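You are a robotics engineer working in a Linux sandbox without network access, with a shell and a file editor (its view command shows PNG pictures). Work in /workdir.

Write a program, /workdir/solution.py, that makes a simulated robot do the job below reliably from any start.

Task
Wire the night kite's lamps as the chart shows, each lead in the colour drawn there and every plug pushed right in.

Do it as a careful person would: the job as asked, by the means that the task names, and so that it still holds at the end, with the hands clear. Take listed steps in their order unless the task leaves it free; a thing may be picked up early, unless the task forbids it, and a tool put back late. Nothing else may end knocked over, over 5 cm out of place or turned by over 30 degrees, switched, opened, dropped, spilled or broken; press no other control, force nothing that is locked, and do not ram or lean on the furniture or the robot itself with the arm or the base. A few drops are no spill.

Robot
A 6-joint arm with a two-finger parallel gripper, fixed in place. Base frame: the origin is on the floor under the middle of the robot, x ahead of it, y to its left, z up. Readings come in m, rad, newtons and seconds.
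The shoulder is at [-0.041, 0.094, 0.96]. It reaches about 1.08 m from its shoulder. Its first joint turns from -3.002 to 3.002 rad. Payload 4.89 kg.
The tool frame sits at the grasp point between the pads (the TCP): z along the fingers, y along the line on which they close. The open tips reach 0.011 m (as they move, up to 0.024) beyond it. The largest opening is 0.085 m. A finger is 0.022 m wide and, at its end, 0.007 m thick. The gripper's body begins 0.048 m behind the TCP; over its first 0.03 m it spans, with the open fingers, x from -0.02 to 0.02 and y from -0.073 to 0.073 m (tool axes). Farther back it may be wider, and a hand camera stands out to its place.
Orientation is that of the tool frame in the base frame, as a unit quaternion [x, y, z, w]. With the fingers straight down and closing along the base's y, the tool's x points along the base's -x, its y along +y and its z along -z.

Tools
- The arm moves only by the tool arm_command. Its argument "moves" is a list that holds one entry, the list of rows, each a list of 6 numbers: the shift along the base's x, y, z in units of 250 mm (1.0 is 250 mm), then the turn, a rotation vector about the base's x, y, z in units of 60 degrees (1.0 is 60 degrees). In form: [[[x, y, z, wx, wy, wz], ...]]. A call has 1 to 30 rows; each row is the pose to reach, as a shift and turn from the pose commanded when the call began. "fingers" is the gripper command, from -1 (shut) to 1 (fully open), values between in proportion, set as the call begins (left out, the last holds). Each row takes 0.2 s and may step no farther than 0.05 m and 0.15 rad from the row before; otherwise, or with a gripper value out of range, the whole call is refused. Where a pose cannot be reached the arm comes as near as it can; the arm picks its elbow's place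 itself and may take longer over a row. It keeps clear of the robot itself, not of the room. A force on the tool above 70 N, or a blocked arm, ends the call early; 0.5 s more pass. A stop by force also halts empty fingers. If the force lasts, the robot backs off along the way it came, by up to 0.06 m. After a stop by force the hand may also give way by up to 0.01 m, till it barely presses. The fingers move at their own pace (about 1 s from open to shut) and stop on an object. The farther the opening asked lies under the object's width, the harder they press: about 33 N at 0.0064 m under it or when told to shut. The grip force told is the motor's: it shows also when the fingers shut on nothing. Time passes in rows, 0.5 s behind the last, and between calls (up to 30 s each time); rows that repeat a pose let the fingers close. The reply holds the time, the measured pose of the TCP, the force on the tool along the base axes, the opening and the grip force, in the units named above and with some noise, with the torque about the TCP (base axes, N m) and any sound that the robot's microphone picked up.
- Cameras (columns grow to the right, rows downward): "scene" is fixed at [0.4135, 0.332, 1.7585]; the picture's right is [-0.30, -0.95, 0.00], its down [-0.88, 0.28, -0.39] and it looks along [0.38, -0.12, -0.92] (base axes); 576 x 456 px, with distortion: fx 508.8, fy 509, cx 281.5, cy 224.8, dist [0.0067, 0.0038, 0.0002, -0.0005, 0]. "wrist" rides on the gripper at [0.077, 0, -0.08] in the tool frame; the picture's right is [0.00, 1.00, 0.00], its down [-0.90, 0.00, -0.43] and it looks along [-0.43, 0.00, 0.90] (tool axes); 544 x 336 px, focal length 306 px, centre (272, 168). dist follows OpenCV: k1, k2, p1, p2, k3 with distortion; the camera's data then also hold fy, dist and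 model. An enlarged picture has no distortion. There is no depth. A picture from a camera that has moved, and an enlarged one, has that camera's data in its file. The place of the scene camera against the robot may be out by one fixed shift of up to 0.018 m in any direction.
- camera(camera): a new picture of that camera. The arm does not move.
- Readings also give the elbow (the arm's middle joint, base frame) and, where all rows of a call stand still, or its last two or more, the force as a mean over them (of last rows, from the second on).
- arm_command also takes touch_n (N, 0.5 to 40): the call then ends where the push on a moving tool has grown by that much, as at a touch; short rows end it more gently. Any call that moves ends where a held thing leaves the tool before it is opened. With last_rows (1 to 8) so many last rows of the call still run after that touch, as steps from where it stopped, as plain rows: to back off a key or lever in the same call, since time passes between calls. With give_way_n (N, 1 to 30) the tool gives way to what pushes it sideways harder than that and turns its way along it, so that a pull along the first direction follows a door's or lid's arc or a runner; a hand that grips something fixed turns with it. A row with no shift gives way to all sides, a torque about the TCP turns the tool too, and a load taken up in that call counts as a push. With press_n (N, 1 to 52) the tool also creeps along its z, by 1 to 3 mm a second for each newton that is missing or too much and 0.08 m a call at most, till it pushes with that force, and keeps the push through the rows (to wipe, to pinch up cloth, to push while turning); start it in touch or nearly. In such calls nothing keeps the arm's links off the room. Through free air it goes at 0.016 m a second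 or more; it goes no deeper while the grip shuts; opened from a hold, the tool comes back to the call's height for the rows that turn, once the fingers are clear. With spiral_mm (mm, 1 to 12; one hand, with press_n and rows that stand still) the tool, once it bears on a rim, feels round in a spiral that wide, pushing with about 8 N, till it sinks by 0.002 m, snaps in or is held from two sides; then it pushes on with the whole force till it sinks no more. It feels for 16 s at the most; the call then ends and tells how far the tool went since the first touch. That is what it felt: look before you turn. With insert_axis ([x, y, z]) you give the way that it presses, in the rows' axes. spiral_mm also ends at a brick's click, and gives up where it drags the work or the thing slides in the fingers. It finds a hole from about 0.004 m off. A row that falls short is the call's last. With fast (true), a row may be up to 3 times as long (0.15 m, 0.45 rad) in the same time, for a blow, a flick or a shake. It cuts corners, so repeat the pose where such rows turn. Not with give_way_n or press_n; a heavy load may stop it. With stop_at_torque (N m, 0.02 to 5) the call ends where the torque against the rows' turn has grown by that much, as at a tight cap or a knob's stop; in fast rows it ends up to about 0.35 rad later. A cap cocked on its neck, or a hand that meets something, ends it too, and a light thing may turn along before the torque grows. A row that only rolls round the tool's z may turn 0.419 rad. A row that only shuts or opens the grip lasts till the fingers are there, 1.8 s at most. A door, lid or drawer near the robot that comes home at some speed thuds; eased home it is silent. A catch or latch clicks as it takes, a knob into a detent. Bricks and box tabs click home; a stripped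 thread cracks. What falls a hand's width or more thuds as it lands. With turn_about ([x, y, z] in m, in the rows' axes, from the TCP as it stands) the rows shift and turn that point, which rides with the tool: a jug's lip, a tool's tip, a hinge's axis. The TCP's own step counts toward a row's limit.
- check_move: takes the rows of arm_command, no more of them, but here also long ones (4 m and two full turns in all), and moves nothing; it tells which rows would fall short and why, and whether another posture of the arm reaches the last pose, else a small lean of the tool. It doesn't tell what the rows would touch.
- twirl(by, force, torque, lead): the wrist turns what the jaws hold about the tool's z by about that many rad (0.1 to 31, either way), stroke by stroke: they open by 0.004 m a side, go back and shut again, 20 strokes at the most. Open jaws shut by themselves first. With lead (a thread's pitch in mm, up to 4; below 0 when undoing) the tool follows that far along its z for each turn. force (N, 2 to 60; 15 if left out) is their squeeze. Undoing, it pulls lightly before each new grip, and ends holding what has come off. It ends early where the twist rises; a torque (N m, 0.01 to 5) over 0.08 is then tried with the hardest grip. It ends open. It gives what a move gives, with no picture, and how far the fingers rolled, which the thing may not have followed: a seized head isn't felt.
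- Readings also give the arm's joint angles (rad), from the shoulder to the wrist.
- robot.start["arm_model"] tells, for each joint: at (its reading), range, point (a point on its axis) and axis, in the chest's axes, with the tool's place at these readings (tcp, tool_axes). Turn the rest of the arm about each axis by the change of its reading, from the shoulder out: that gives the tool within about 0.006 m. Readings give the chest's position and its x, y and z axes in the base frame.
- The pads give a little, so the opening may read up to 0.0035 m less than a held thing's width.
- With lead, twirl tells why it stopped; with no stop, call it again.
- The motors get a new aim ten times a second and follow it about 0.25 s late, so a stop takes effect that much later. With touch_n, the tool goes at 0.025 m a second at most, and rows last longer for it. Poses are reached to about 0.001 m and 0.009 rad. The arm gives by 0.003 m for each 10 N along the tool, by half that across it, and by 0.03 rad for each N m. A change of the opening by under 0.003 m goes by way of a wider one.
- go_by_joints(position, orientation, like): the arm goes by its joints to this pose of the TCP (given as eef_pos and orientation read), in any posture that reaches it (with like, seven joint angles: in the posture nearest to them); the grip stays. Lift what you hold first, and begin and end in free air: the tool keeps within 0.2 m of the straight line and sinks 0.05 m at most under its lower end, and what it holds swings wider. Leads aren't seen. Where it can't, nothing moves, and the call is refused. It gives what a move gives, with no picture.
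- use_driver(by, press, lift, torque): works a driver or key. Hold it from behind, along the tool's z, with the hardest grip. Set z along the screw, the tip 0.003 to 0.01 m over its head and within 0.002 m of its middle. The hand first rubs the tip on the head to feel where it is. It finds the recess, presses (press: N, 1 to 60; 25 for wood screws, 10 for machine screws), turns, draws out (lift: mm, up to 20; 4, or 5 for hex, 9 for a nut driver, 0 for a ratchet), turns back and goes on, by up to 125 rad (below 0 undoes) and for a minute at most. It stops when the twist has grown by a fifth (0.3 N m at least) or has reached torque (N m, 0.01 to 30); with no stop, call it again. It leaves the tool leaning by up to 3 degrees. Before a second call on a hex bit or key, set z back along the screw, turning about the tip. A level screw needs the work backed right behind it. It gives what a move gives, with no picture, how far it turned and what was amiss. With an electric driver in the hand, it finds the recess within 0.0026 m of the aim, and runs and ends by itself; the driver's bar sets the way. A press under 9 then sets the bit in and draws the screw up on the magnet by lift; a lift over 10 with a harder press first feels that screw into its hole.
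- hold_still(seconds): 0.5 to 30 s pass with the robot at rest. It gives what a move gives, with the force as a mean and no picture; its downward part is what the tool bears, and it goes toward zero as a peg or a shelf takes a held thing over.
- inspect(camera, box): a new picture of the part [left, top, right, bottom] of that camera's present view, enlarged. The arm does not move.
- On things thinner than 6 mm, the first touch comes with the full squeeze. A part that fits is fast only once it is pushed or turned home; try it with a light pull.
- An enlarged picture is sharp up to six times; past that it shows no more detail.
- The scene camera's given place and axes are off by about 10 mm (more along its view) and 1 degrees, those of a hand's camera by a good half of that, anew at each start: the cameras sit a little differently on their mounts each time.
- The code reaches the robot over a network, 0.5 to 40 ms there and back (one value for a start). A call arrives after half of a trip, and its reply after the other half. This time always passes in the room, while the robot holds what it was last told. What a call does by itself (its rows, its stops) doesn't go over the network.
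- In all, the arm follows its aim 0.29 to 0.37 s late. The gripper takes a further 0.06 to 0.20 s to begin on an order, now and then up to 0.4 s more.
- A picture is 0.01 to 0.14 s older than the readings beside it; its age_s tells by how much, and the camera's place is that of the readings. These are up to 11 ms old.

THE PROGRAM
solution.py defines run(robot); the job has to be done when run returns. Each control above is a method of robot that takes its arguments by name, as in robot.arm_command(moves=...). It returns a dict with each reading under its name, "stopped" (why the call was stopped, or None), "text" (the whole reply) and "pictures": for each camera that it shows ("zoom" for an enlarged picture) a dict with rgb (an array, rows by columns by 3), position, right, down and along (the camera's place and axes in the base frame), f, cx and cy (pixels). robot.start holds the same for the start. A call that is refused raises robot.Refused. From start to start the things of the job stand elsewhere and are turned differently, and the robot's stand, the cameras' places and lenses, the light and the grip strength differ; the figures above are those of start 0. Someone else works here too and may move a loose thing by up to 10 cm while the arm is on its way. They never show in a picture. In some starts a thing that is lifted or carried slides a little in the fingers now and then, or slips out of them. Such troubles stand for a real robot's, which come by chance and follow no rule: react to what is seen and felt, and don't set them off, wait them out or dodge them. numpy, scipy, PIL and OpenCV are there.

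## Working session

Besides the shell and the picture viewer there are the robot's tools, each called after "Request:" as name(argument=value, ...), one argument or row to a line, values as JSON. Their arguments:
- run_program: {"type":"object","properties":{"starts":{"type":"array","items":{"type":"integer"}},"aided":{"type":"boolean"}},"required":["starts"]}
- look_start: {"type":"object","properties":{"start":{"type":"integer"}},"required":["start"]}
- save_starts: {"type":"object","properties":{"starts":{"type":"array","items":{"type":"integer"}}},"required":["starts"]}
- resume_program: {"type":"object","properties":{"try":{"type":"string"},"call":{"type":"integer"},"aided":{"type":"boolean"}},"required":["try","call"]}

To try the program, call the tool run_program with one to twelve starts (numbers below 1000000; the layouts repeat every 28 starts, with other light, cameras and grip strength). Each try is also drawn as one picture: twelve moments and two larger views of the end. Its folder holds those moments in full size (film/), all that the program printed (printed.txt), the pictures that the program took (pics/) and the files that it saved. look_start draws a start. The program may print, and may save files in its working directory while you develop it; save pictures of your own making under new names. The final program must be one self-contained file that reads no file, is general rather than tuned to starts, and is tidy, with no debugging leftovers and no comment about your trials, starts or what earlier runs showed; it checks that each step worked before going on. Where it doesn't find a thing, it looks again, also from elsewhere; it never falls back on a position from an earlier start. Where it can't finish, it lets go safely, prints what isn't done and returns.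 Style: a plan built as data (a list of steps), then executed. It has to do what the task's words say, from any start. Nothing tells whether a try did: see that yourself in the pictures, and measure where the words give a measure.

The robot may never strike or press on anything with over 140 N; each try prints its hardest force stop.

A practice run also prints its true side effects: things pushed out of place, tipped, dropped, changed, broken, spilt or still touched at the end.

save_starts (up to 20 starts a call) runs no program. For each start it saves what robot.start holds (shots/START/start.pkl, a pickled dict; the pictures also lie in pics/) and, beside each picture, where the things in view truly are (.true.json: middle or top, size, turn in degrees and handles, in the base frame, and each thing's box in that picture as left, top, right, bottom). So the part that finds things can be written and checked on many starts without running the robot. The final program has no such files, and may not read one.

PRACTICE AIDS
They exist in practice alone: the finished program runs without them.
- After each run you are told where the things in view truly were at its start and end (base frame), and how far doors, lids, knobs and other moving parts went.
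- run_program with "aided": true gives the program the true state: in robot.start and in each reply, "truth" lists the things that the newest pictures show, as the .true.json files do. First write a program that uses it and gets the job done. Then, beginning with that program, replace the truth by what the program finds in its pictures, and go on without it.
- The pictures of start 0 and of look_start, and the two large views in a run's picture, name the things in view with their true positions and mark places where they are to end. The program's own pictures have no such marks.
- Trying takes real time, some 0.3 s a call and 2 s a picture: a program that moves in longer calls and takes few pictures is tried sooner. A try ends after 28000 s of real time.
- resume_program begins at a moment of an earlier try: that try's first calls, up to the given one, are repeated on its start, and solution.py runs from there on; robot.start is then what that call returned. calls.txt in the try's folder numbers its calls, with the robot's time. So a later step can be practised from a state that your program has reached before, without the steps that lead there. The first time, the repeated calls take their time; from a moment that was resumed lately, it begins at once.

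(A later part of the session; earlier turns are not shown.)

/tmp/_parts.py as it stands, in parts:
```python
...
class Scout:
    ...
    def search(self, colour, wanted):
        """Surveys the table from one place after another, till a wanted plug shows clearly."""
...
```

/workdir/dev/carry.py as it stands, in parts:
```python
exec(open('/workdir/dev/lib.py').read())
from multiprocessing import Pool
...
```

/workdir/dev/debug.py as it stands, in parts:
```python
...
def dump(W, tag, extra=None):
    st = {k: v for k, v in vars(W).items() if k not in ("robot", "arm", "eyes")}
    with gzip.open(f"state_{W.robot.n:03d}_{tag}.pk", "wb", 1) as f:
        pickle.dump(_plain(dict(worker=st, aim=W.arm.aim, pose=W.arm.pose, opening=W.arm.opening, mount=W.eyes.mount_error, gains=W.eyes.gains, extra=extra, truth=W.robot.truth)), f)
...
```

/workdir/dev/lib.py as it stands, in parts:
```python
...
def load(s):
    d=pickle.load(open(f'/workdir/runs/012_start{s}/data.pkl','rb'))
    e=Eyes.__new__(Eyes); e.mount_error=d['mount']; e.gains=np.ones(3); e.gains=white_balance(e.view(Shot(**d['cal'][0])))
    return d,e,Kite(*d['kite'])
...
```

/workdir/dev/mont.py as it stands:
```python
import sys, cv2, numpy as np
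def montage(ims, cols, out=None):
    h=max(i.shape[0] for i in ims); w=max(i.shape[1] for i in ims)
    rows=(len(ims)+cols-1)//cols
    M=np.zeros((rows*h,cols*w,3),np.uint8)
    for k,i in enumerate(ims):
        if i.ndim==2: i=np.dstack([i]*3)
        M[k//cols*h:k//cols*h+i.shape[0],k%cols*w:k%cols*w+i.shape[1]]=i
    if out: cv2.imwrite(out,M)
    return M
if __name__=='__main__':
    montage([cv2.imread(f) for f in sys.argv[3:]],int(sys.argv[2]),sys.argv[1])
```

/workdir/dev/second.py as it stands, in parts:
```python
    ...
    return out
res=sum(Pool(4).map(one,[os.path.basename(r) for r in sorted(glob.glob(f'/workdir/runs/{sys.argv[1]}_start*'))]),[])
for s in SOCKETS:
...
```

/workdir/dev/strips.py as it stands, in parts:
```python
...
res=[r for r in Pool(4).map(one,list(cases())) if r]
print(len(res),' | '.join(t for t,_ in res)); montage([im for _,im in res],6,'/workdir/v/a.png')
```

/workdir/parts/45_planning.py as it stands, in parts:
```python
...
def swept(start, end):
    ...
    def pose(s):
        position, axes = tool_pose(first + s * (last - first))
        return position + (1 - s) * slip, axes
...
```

Request:
run_program(
  starts=[124,125,126,127,128,129,130,131,132,133,134,135],
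)

```text
start 124: the program ran to its end; ended at 1037 s after 343 calls; force stops 0; side effects: none; picture: runs/030_start124/film.png
truly, at the start (base frame, m): red lead middle [0.718, -0.108, 0.742]; red plug middle [0.668, -0.056, 0.746], turned 167.0 degrees; red plug middle [0.706, -0.037, 0.746], turned 117.0 degrees; yellow lead middle [0.497, 0.623, 0.742]; yellow plug middle [0.478, 0.549, 0.746], turned 17.0 degrees; yellow plug middle [0.52, 0.55, 0.746], turned 163.0 degrees; white lead middle [0.451, -0.135, 0.742]; white plug middle [0.465, -0.057, 0.746], turned 139.0 degrees; white plug middle [0.503, -0.075, 0.746], turned 14.0 degrees; white lead middle [0.706, 0.573, 0.742]; white plug middle [0.697, 0.495, 0.746], turned 49.0 degrees; white plug middle [0.739, 0.501, 0.746], turned 174.0 degrees; green lead middle [0.541, -0.027, 0.742]; green plug middle [0.51, 0.033, 0.746], turned 169.0 degrees; green plug middle [0.552, 0.039, 0.746], turned 34.0 degrees; green lead middle [0.634, 0.536, 0.742]
truly, at the end (base frame, m): red lead middle [0.555, 0.294, 0.798]; red plug middle [0.501, 0.28, 0.775], turned -13.0 degrees; red plug middle [0.581, 0.328, 0.775], turned 0.0 degrees; yellow lead middle [0.639, 0.243, 0.794]; yellow plug middle [0.669, 0.291, 0.775], turned 91.0 degrees; yellow plug middle [0.581, 0.232, 0.775], turned -44.0 degrees; white lead middle [0.562, 0.344, 0.784]; white plug middle [0.524, 0.354, 0.775], turned -22.0 degrees; white plug middle [0.581, 0.296, 0.775], turned 68.0 degrees; white lead middle [0.557, 0.27, 0.818]; white plug middle [0.581, 0.264, 0.775], turned -111.0 degrees; white plug middle [0.524, 0.206, 0.775], turned -87.0 degrees; green lead middle [0.529, 0.44, 0.822]; green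 plug middle [0.495, 0.452, 0.775], turned -65.0 degrees; green plug middle [0.524, 0.406, 0.775], turned 10.0 degrees; green lead middle [0.532, 0.133, 0.828]
Trouble with the green lead from left OUT to left tip IN: the green lead's second plug can't be grasped
Trouble with the green lead from left OUT to left tip IN: the green lead's second plug can't be grasped
All leads are wired as the chart shows.

start 125: the program ran to its end; ended at 1053 s after 358 calls; force stops 0; side effects: none; picture: runs/030_start125/film.png
truly, at the start (base frame, m): red lead middle [0.722, 0.114, 0.742]; red plug middle [0.711, 0.185, 0.746], turned 19.0 degrees; red plug middle [0.752, 0.179, 0.746], turned 37.0 degrees; yellow lead middle [0.652, 0.69, 0.742]; yellow plug middle [0.62, 0.621, 0.746], turned 6.0 degrees; yellow plug middle [0.661, 0.615, 0.746], turned 152.0 degrees; white lead middle [0.668, 0.098, 0.742]; white plug middle [0.626, 0.164, 0.746], turned -177.0 degrees; white plug middle [0.666, 0.176, 0.746], turned 20.0 degrees; white lead middle [0.807, 0.645, 0.742]; white plug middle [0.76, 0.582, 0.746], turned 18.0 degrees; white plug middle [0.799, 0.567, 0.746], turned 143.0 degrees; green lead middle [0.634, 0.004, 0.742]; green plug middle [0.604, 0.063, 0.746], turned 160.0 degrees; green plug middle [0.646, 0.07, 0.746], turned 28.0 degrees; green lead middle [0.568, 0.739, 0.742]
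truly, at the end (base frame, m): red lead middle [0.601, 0.386, 0.8]; red plug middle [0.551, 0.38, 0.775], turned -110.0 degrees; red plug middle [0.631, 0.428, 0.775], turned 30.0 degrees; yellow lead middle [0.654, 0.383, 0.817]; yellow plug middle [0.631, 0.332, 0.775], turned -120.0 degrees; yellow plug middle [0.719, 0.391, 0.775], turned 82.0 degrees; white lead middle [0.631, 0.447, 0.799]; white plug middle [0.631, 0.396, 0.775], turned 69.0 degrees; white plug middle [0.574, 0.455, 0.775], turned -104.0 degrees; white lead middle [0.593, 0.374, 0.815]; white plug middle [0.574, 0.306, 0.775], turned -134.0 degrees; white plug middle [0.631, 0.364, 0.775], turned -104.0 degrees; green lead middle [0.586, 0.525, 0.822]; green plug middle [0.574, 0.506, 0.775], turned -20.0 degrees; green plug middle [0.545, 0.551, 0.776], turned -81.0 degrees; green lead middle [0.582, 0.234, 0.828]
All leads are wired as the chart shows.

start 126: the program ran to its end; ended at 1069 s after 362 calls; force stops 0; side effects: none; picture: runs/030_start126/film.png
truly, at the start (base frame, m): red lead middle [0.79, -0.112, 0.742]; red plug middle [0.764, -0.045, 0.746], turned 144.0 degrees; red plug middle [0.806, -0.042, 0.746], turned 95.0 degrees; yellow lead middle [0.786, 0.448, 0.743]; yellow plug middle [0.79, 0.396, 0.746], turned 168.0 degrees; yellow plug middle [0.831, 0.389, 0.746], turned 168.0 degrees; white lead middle [0.731, -0.212, 0.742]; white plug middle [0.669, -0.164, 0.746], turned -159.0 degrees; white plug middle [0.702, -0.139, 0.746], turned 77.0 degrees; white lead middle [0.873, 0.592, 0.742]; white plug middle [0.856, 0.515, 0.746], turned 42.0 degrees; white plug middle [0.898, 0.517, 0.746], turned 167.0 degrees; green lead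 middle [0.911, -0.126, 0.742]; green plug middle [0.892, -0.062, 0.746], turned 159.0 degrees; green plug middle [0.934, -0.063, 0.746], turned 23.0 degrees; green lead middle [0.783, 0.554, 0.742]
truly, at the end (base frame, m): red lead middle [0.752, 0.222, 0.821]; red plug middle [0.782, 0.228, 0.776], turned 19.0 degrees; red plug middle [0.701, 0.18, 0.775], turned -40.0 degrees; yellow lead middle [0.818, 0.18, 0.787]; yellow plug middle [0.869, 0.191, 0.775], turned -98.0 degrees; yellow plug middle [0.781, 0.132, 0.775], turned -53.0 degrees; white lead middle [0.784, 0.245, 0.807]; white plug middle [0.781, 0.196, 0.775], turned 66.0 degrees; white plug middle [0.724, 0.254, 0.775], turned -101.0 degrees; white lead middle [0.744, 0.172, 0.823]; white plug middle [0.724, 0.106, 0.775], turned -127.0 degrees; white plug middle [0.781, 0.164, 0.775], turned -103.0 degrees; green lead middle [0.736, 0.326, 0.822]; green plug middle [0.724, 0.306, 0.775], turned -18.0 degrees; green plug middle [0.695, 0.352, 0.775], turned -86.0 degrees; green lead middle [0.736, 0.029, 0.818]
Trouble with the yellow lead from C to nose IN: the yellow lead's second plug can't be grasped
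Trouble with the yellow lead from C to nose IN: the yellow lead's second plug can't be grasped
All leads are wired as the chart shows.

start 127: the program ran to its end; ended at 1115 s after 366 calls; force stops 0; side effects: none; picture: runs/030_start127/film.png
truly, at the start (base frame, m): red lead middle [0.865, -0.094, 0.742]; red plug middle [0.808, -0.049, 0.746], turned 175.0 degrees; red plug middle [0.842, -0.025, 0.746], turned 125.0 degrees; yellow lead middle [0.62, 0.643, 0.743]; yellow plug middle [0.563, 0.591, 0.746], turned 148.0 degrees; yellow plug middle [0.6, 0.571, 0.746], turned 149.0 degrees; white lead middle [0.543, -0.119, 0.742]; white plug middle [0.568, -0.045, 0.746], turned 130.0 degrees; white plug middle [0.603, -0.068, 0.746], turned 6.0 degrees; white lead middle [0.816, 0.646, 0.742]; white plug middle [0.788, 0.572, 0.746], turned 35.0 degrees; white plug middle [0.83, 0.568, 0.746], turned 159.0 degrees; green lead middle [0.686, -0.123, 0.742]; green plug middle [0.679, -0.056, 0.746], turned 148.0 degrees; green plug middle [0.72, -0.065, 0.746], turned 12.0 degrees; green lead middle [0.664, 0.624, 0.744]
truly, at the end (base frame, m): red lead middle [0.643, 0.329, 0.81]; red plug middle [0.681, 0.328, 0.775], turned 38.0 degrees; red plug middle [0.601, 0.28, 0.775], turned -42.0 degrees; yellow lead middle [0.703, 0.284, 0.815]; yellow plug middle [0.681, 0.232, 0.775], turned -121.0 degrees; yellow plug middle [0.769, 0.292, 0.775], turned 62.0 degrees; white lead middle [0.682, 0.347, 0.815]; white plug middle [0.681, 0.296, 0.775], turned 68.0 degrees; white plug middle [0.624, 0.354, 0.775], turned -96.0 degrees; white lead middle [0.646, 0.27, 0.806]; white plug middle [0.624, 0.206, 0.775], turned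 158.0 degrees; white plug middle [0.681, 0.264, 0.775], turned -105.0 degrees; green lead middle [0.636, 0.429, 0.817]; green plug middle [0.624, 0.406, 0.775], turned -22.0 degrees; green plug middle [0.595, 0.453, 0.775], turned -114.0 degrees; green lead middle [0.631, 0.133, 0.825]
All leads are wired as the chart shows.

start 128: the program ran to its end; ended at 954 s after 323 calls; force stops 0; side effects: none; picture: runs/030_start128/film.png
truly, at the start (base frame, m): red lead middle [0.862, 0.035, 0.742]; red plug middle [0.808, 0.083, 0.746], turned 172.0 degrees; red plug middle [0.844, 0.105, 0.746], turned 122.0 degrees; yellow lead middle [0.667, 0.574, 0.742]; yellow plug middle [0.621, 0.514, 0.746], turned -6.0 degrees; yellow plug middle [0.66, 0.497, 0.746], turned 140.0 degrees; white lead middle [0.629, -0.134, 0.742]; white plug middle [0.568, -0.084, 0.746], turned -164.0 degrees; white plug middle [0.603, -0.06, 0.747], turned -96.0 degrees; white lead middle [0.804, 0.677, 0.742]; white plug middle [0.788, 0.6, 0.746], turned 43.0 degrees; white plug middle [0.83, 0.602, 0.746], turned 168.0 degrees; green lead middle [0.609, -0.051, 0.742]; green plug middle [0.606, 0.016, 0.746], turned 134.0 degrees; green plug middle [0.646, 0.005, 0.746], turned 34.0 degrees; green lead middle [0.726, 0.587, 0.742]
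truly, at the end (base frame, m): red lead middle [0.649, 0.314, 0.833]; red plug middle [0.681, 0.328, 0.775], turned 19.0 degrees; red plug middle [0.601, 0.28, 0.775], turned -40.0 degrees; yellow lead middle [0.738, 0.243, 0.793]; yellow plug middle [0.769, 0.291, 0.775], turned 81.0 degrees; yellow plug middle [0.681, 0.232, 0.775], turned -43.0 degrees; white lead middle [0.662, 0.344, 0.784]; white plug middle [0.624, 0.354, 0.775], turned -23.0 degrees; white plug middle [0.681, 0.296, 0.775], turned 77.0 degrees; white lead middle [0.648, 0.27, 0.82]; white plug middle [0.624, 0.206, 0.775], turned -153.0 degrees; white plug middle [0.681, 0.264, 0.775], turned -107.0 degrees; green lead middle [0.626, 0.42, 0.832]; green plug middle [0.624, 0.406, 0.775], turned -23.0 degrees; green plug middle [0.595, 0.452, 0.775], turned -80.0 degrees; green lead middle [0.632, 0.135, 0.828]
All leads are wired as the chart shows.

start 129: the program ran to its end; ended at 916 s after 311 calls; force stops 0; side effects: none; picture: runs/030_start129/film.png
truly, at the start (base frame, m): red lead middle [0.801, -0.107, 0.742]; red plug middle [0.772, -0.041, 0.746], turned 146.0 degrees; red plug middle [0.814, -0.036, 0.746], turned 97.0 degrees; yellow lead middle [0.542, 0.604, 0.742]; yellow plug middle [0.543, 0.528, 0.746], turned 32.0 degrees; yellow plug middle [0.583, 0.54, 0.746], turned 178.0 degrees; white lead middle [0.644, -0.012, 0.742]; white plug middle [0.67, 0.051, 0.746], turned 150.0 degrees; white plug middle [0.71, 0.037, 0.746], turned -10.0 degrees; white lead middle [0.802, 0.642, 0.742]; white plug middle [0.806, 0.563, 0.746], turned 58.0 degrees; white plug middle [0.846, 0.577, 0.746], turned -177.0 degrees; green lead middle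 [0.636, -0.083, 0.742]; green plug middle [0.643, -0.016, 0.747], turned -165.0 degrees; green plug middle [0.681, -0.033, 0.746], turned 16.0 degrees; green lead middle [0.74, 0.579, 0.742]
truly, at the end (base frame, m): red lead middle [0.647, 0.322, 0.791]; red plug middle [0.681, 0.328, 0.775], turned 48.0 degrees; red plug middle [0.601, 0.28, 0.775], turned -29.0 degrees; yellow lead middle [0.739, 0.243, 0.794]; yellow plug middle [0.769, 0.291, 0.775], turned 88.0 degrees; yellow plug middle [0.681, 0.232, 0.775], turned -44.0 degrees; white lead middle [0.663, 0.262, 0.836]; white plug middle [0.681, 0.264, 0.775], turned 77.0 degrees; white plug middle [0.624, 0.206, 0.775], turned 53.0 degrees; white lead middle [0.653, 0.342, 0.788]; white plug middle [0.681, 0.296, 0.775], turned -120.0 degrees; white plug middle [0.624, 0.354, 0.775], turned 156.0 degrees; green lead middle [0.599, 0.136, 0.83]; green plug middle [0.624, 0.154, 0.775], turned 20.0 degrees; green plug middle [0.595, 0.108, 0.775], turned -152.0 degrees; green lead middle [0.602, 0.425, 0.832]
All leads are wired as the chart shows.

start 130: the program ran to its end; ended at 1012 s after 338 calls; force stops 0; side effects: none; picture: runs/030_start130/film.png
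truly, at the start (base frame, m): red lead middle [0.713, -0.041, 0.742]; red plug middle [0.697, 0.029, 0.746], turned 136.0 degrees; red plug middle [0.739, 0.026, 0.746], turned 86.0 degrees; yellow lead middle [0.614, 0.521, 0.742]; yellow plug middle [0.618, 0.451, 0.746], turned 15.0 degrees; yellow plug middle [0.66, 0.457, 0.746], turned 83.0 degrees; white lead middle [0.488, -0.13, 0.742]; white plug middle [0.479, -0.052, 0.746], turned 156.0 degrees; white plug middle [0.52, -0.058, 0.746], turned 32.0 degrees; white lead middle [0.824, 0.597, 0.742]; white plug middle [0.805, 0.52, 0.746], turned 41.0 degrees; white plug middle [0.847, 0.521, 0.746], turned 166.0 degrees; green lead middle [0.609, -0.064, 0.742]; green plug middle [0.604, 0.003, 0.746], turned 146.0 degrees; green plug middle [0.645, -0.008, 0.746], turned 10.0 degrees; green lead middle [0.671, 0.612, 0.742]
truly, at the end (base frame, m): red lead middle [0.599, 0.267, 0.832]; red plug middle [0.631, 0.278, 0.775], turned 19.0 degrees; red plug middle [0.551, 0.23, 0.775], turned -37.0 degrees; yellow lead middle [0.692, 0.192, 0.798]; yellow plug middle [0.719, 0.241, 0.775], turned 94.0 degrees; yellow plug middle [0.631, 0.182, 0.775], turned -45.0 degrees; white lead middle [0.609, 0.293, 0.783]; white plug middle [0.574, 0.304, 0.775], turned -42.0 degrees; white plug middle [0.631, 0.246, 0.775], turned 68.0 degrees; white lead middle [0.598, 0.22, 0.827]; white plug middle [0.574, 0.156, 0.775], turned -132.0 degrees; white plug middle [0.631, 0.214, 0.775], turned -116.0 degrees; green lead middle [0.585, 0.375, 0.824]; green plug middle [0.574, 0.356, 0.775], turned -19.0 degrees; green plug middle [0.545, 0.402, 0.775], turned -89.0 degrees; green lead middle [0.546, 0.089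, 0.826]
All leads are wired as the chart shows.

start 131: the program ran to its end; ended at 1119 s after 366 calls; force stops 0; side effects: none; picture: runs/030_start131/film.png
truly, at the start (base frame, m): red lead middle [0.834, -0.027, 0.742]; red plug middle [0.851, 0.042, 0.746], turned 109.0 degrees; red plug middle [0.887, 0.021, 0.746], turned 59.0 degrees; yellow lead middle [0.622, 0.627, 0.742]; yellow plug middle [0.641, 0.553, 0.746], turned 46.0 degrees; yellow plug middle [0.677, 0.575, 0.746], turned -168.0 degrees; white lead middle [0.746, 0.007, 0.742]; white plug middle [0.687, 0.061, 0.746], turned -163.0 degrees; white plug middle [0.723, 0.083, 0.746], turned 73.0 degrees; white lead middle [0.846, 0.571, 0.742]; white plug middle [0.788, 0.517, 0.746], turned 8.0 degrees; white plug middle [0.824, 0.495, 0.746], turned 133.0 degrees; green lead middle [0.603, -0.081, 0.742]; green plug middle [0.601, -0.015, 0.746], turned 143.0 degrees; green plug middle [0.641, -0.027, 0.746], turned 7.0 degrees; green lead middle [0.78, 0.674, 0.742]
truly, at the end (base frame, m): red lead middle [0.692, 0.329, 0.798]; red plug middle [0.731, 0.328, 0.776], turned 46.0 degrees; red plug middle [0.651, 0.28, 0.775], turned -30.0 degrees; yellow lead middle [0.789, 0.244, 0.792]; yellow plug middle [0.819, 0.291, 0.775], turned 90.0 degrees; yellow plug middle [0.731, 0.232, 0.775], turned -47.0 degrees; white lead middle [0.713, 0.357, 0.81]; white plug middle [0.674, 0.354, 0.775], turned 138.0 degrees; white plug middle [0.731, 0.296, 0.775], turned 70.0 degrees; white lead middle [0.711, 0.257, 0.84]; white plug middle [0.674, 0.206, 0.775], turned -129.0 degrees; white plug middle [0.731, 0.264, 0.775], turned -121.0 degrees; green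 lead middle [0.683, 0.426, 0.826]; green plug middle [0.674, 0.406, 0.775], turned -21.0 degrees; green plug middle [0.645, 0.452, 0.775], turned -77.0 degrees; green lead middle [0.644, 0.142, 0.813]
Trouble with the white lead from A to left IN: the plug did not go into left IN
All leads are wired as the chart shows.

start 132: the program ran to its end; ended at 1005 s after 343 calls; force stops 0; side effects: none; picture: runs/030_start132/film.png
truly, at the start (base frame, m): red lead middle [0.82, 0.024, 0.742]; red plug middle [0.786, 0.088, 0.746], turned 151.0 degrees; red plug middle [0.828, 0.095, 0.746], turned 101.0 degrees; yellow lead middle [0.725, 0.604, 0.742]; yellow plug middle [0.707, 0.529, 0.746], turned 17.0 degrees; yellow plug middle [0.748, 0.531, 0.746], turned 163.0 degrees; white lead middle [0.672, 0.062, 0.742]; white plug middle [0.674, 0.131, 0.746], turned 168.0 degrees; white plug middle [0.716, 0.132, 0.746], turned 13.0 degrees; white lead middle [0.745, 0.761, 0.742]; white plug middle [0.762, 0.684, 0.746], turned 68.0 degrees; white plug middle [0.799, 0.704, 0.746], turned -167.0 degrees; green lead middle [0.679, -0.03, 0.742]; green plug middle [0.682, 0.036, 0.746], turned 156.0 degrees; green plug middle [0.721, 0.021, 0.746], turned 2.0 degrees; green lead middle [0.801, 0.585, 0.742]
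truly, at the end (base frame, m): red lead middle [0.647, 0.378, 0.82]; red plug middle [0.681, 0.378, 0.775], turned 61.0 degrees; red plug middle [0.601, 0.33, 0.775], turned -29.0 degrees; yellow lead middle [0.736, 0.295, 0.791]; yellow plug middle [0.769, 0.341, 0.775], turned 83.0 degrees; yellow plug middle [0.681, 0.282, 0.775], turned -34.0 degrees; white lead middle [0.68, 0.404, 0.809]; white plug middle [0.624, 0.404, 0.775], turned 69.0 degrees; white plug middle [0.681, 0.346, 0.775], turned 71.0 degrees; white lead middle [0.66, 0.318, 0.818]; white plug middle [0.681, 0.314, 0.775], turned -90.0 degrees; white plug middle [0.624, 0.256, 0.775], turned -100.0 degrees; green lead middle [0.637, 0.477, 0.821]; green plug middle [0.624, 0.456, 0.775], turned -11.0 degrees; green plug middle [0.595, 0.501, 0.776], turned -85.0 degrees; green lead middle [0.633, 0.182, 0.826]
All leads are wired as the chart shows.

start 133: the program ran to its end; ended at 1017 s after 354 calls; force stops 0; side effects: none; picture: runs/030_start133/film.png
truly, at the start (base frame, m): red lead middle [0.638, -0.073, 0.742]; red plug middle [0.611, -0.005, 0.746], turned 162.0 degrees; red plug middle [0.653, -0.006, 0.746], turned 27.0 degrees; yellow lead middle [0.521, 0.589, 0.742]; yellow plug middle [0.495, 0.518, 0.746], turned 11.0 degrees; yellow plug middle [0.537, 0.515, 0.746], turned 157.0 degrees; white lead middle [0.534, -0.072, 0.742]; white plug middle [0.523, 0.006, 0.746], turned 157.0 degrees; white plug middle [0.564, 0.001, 0.746], turned 33.0 degrees; white lead middle [0.68, 0.506, 0.742]; white plug middle [0.628, 0.447, 0.746], turned 13.0 degrees; white plug middle [0.665, 0.428, 0.746], turned 138.0 degrees; green lead middle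 [0.595, -0.183, 0.742]; green plug middle [0.584, -0.117, 0.746], turned 153.0 degrees; green plug middle [0.626, -0.124, 0.746], turned -1.0 degrees; green lead middle [0.655, 0.608, 0.742]
truly, at the end (base frame, m): red lead middle [0.547, 0.281, 0.803]; red plug middle [0.581, 0.278, 0.775], turned 55.0 degrees; red plug middle [0.501, 0.23, 0.775], turned -13.0 degrees; yellow lead middle [0.639, 0.192, 0.794]; yellow plug middle [0.669, 0.241, 0.775], turned 91.0 degrees; yellow plug middle [0.581, 0.182, 0.775], turned -43.0 degrees; white lead middle [0.566, 0.296, 0.785]; white plug middle [0.524, 0.304, 0.775], turned -14.0 degrees; white plug middle [0.581, 0.246, 0.775], turned 70.0 degrees; white lead middle [0.557, 0.221, 0.814]; white plug middle [0.581, 0.214, 0.775], turned -105.0 degrees; white plug middle [0.524, 0.156, 0.775], turned -87.0 degrees; green lead middle [0.496, 0.372, 0.826]; green plug middle [0.495, 0.402, 0.775], turned 125.0 degrees; green plug middle [0.524, 0.356, 0.775], turned -14.0 degrees; green lead middle [0.496, 0.091, 0.822]
Trouble with the red lead from POWER to BATTERY: the grasp missed: the fingers shut to 6.5 mm
All leads are wired as the chart shows.

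start 134: the program ran to its end; ended at 943 s after 325 calls; force stops 0; side effects: none; picture: runs/030_start134/film.png
truly, at the start (base frame, m): red lead middle [0.639, -0.011, 0.742]; red plug middle [0.663, 0.056, 0.746], turned 102.0 degrees; red plug middle [0.697, 0.031, 0.746], turned 50.0 degrees; yellow lead middle [0.554, 0.589, 0.742]; yellow plug middle [0.502, 0.533, 0.746], turned -12.0 degrees; yellow plug middle [0.539, 0.515, 0.746], turned 134.0 degrees; white lead middle [0.542, -0.089, 0.742]; white plug middle [0.498, -0.024, 0.746], turned -177.0 degrees; white plug middle [0.538, -0.011, 0.746], turned 56.0 degrees; white lead middle [0.798, 0.66, 0.742]; white plug middle [0.745, 0.602, 0.746], turned 13.0 degrees; white plug middle [0.783, 0.583, 0.746], turned 138.0 degrees; green lead middle [0.581, 0.009, 0.742]; green plug middle [0.576, 0.076, 0.746], turned 145.0 degrees; green plug middle [0.617, 0.065, 0.746], turned 11.0 degrees; green lead middle [0.668, 0.538, 0.742]
truly, at the end (base frame, m): red lead middle [0.548, 0.285, 0.804]; red plug middle [0.501, 0.28, 0.775], turned -125.0 degrees; red plug middle [0.581, 0.328, 0.776], turned 44.0 degrees; yellow lead middle [0.64, 0.242, 0.795]; yellow plug middle [0.669, 0.291, 0.775], turned 91.0 degrees; yellow plug middle [0.581, 0.232, 0.775], turned -44.0 degrees; white lead middle [0.585, 0.346, 0.805]; white plug middle [0.581, 0.296, 0.775], turned 69.0 degrees; white plug middle [0.524, 0.354, 0.775], turned -75.0 degrees; white lead middle [0.547, 0.271, 0.819]; white plug middle [0.524, 0.207, 0.775], turned 166.0 degrees; white plug middle [0.581, 0.264, 0.775], turned -108.0 degrees; green lead middle [0.507, 0.426, 0.834]; green plug middle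 [0.495, 0.452, 0.775], turned 92.0 degrees; green plug middle [0.525, 0.406, 0.776], turned -26.0 degrees; green lead middle [0.53, 0.141, 0.827]
All leads are wired as the chart shows.

start 135: the program ran to its end; ended at 1260 s after 488 calls; force stops 0; side effects: none; picture: runs/030_start135/film.png
truly, at the start (base frame, m): red lead middle [0.715, -0.006, 0.742]; red plug middle [0.69, 0.062, 0.746], turned 143.0 degrees; red plug middle [0.732, 0.064, 0.746], turned 93.0 degrees; yellow lead middle [0.561, 0.628, 0.742]; yellow plug middle [0.506, 0.574, 0.746], turned -15.0 degrees; yellow plug middle [0.543, 0.554, 0.746], turned 131.0 degrees; white lead middle [0.505, -0.08, 0.742]; white plug middle [0.48, -0.005, 0.746], turned 168.0 degrees; white plug middle [0.522, -0.003, 0.746], turned 44.0 degrees; white lead middle [0.78, 0.617, 0.742]; white plug middle [0.749, 0.545, 0.747], turned -78.0 degrees; white plug middle [0.79, 0.538, 0.746], turned 153.0 degrees; green lead middle [0.637, 0.001, 0.742]; green plug middle [0.593, 0.051, 0.746], turned -176.0 degrees; green plug middle [0.631, 0.068, 0.746], turned 48.0 degrees; green lead middle [0.752, 0.536, 0.742]
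truly, at the end (base frame, m): red lead middle [0.594, 0.326, 0.824]; red plug middle [0.631, 0.328, 0.775], turned 50.0 degrees; red plug middle [0.55, 0.28, 0.776], turned -28.0 degrees; yellow lead middle [0.688, 0.243, 0.793]; yellow plug middle [0.719, 0.291, 0.775], turned 81.0 degrees; yellow plug middle [0.631, 0.232, 0.775], turned -43.0 degrees; white lead middle [0.612, 0.345, 0.785]; white plug middle [0.574, 0.354, 0.775], turned -20.0 degrees; white plug middle [0.631, 0.295, 0.775], turned 72.0 degrees; white lead middle [0.593, 0.271, 0.826]; white plug middle [0.574, 0.206, 0.775], turned -112.0 degrees; white plug middle [0.631, 0.264, 0.775], turned -107.0 degrees; green lead middle [0.556, 0.431, 0.828]; green plug middle [0.545, 0.452, 0.775], turned 35.0 degrees; green plug middle [0.574, 0.406, 0.775], turned -19.0 degrees; green lead middle [0.585, 0.133, 0.817]
All leads are wired as the chart shows.
```

```bash
cd /workdir; cat > dev/verify.py <<'EOF'
import sys,glob,os,cv2,json,numpy as np
sys.path.insert(0,'/workdir/dev')
from mont import montage
# end picture of each run (from film.png, wrist view) -> v/a.png ; last looks at the four green sockets -> v/b.png
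ends=[];close=[]
OFF={'LO':(-.057,.126),'LT':(-.086,.172),'RO':(-.057,-.126),'RT':(-.086,-.172)}
KITE=json.load(open('/workdir/dev/kitexy.json'))
for run in sorted(glob.glob(f'/workdir/runs/{sys.argv[1]}_start*')):
    s=int(run.split('start')[1]); k=np.array(KITE[str(s%28)])
    fs=sorted(glob.glob(run+'/pics/*zoom.json'),key=lambda f:-int(os.path.basename(f).split('_')[0]))
    ps=[(f,json.load(open(f))) for f in fs[:70]]
    for name,o in OFF.items():
        spot=np.r_[k+o,.7675]
        for f,p in ps:
            l=np.array([p['right'],p['down'],p['along']])@(spot-p['position']); px=l[:2]/l[2]*p['f']+[p['cx'],p['cy']]
            if np.abs(px-[272,168]).max()<95 and l[2]<.36:
                im=cv2.imread(f[:-4]+'png'); im=cv2.getRectSubPix(im,(200,220),(float(px[0]),float(px[1])+25)); im=cv2.resize(im[::-1,::-1].copy(),(165,180),interpolation=cv2.INTER_AREA); break
        else: im=np.zeros((180,165,3),np.uint8)
        cv2.putText(im,f'{s} {name}',(2,13),0,.45,(255,0,255),1); close.append(im)
    im=cv2.imread(sorted(glob.glob(run+'/film/*'))[-1]); h,w=im.shape[:2]
    p=json.load(open(run+'/pics/000_scene.json')); l=np.array([p['right'],p['down'],p['along']])@(np.r_[k+[-.02,0],.77]-p['position']); px=(l[:2]/l[2]*p['f']+[p['cx'],p['cy']])
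    H,W=cv2.imread(run+'/pics/000_scene.png').shape[:2]; sc=h/H; px=px*sc+[(w-W*sc)/2,0]; r=int(.26*p['f']/l[2]*sc)
    im=cv2.resize(cv2.getRectSubPix(im,(2*r,2*r),tuple(map(float,px))),(335,335),interpolation=cv2.INTER_CUBIC); cv2.putText(im,str(s),(2,15),0,.55,(255,0,255),2); ends.append(im)
montage(ends,4,'/workdir/v/a.png'); montage(close,8,'/workdir/v/b.png')
EOF
python - <<'EOF'
import re,glob,json
K={}
for f in sorted(glob.glob('runs/02[0-8]_start*/log.txt')):
    m=re.search(r'find_kite -> \[(\S+) (\S+)',open(f).read())
    if m: K[int(f.split('start')[1].split('/')[0])%28]=[round((float(m[1])-31)/50)*.05+.031,round((float(m[2])-30)/50)*.05+.03]
print(len(K)); json.dump(K,open('dev/kitexy.json','w'))
EOF
python dev/verify.py 030
```

```text
28
```

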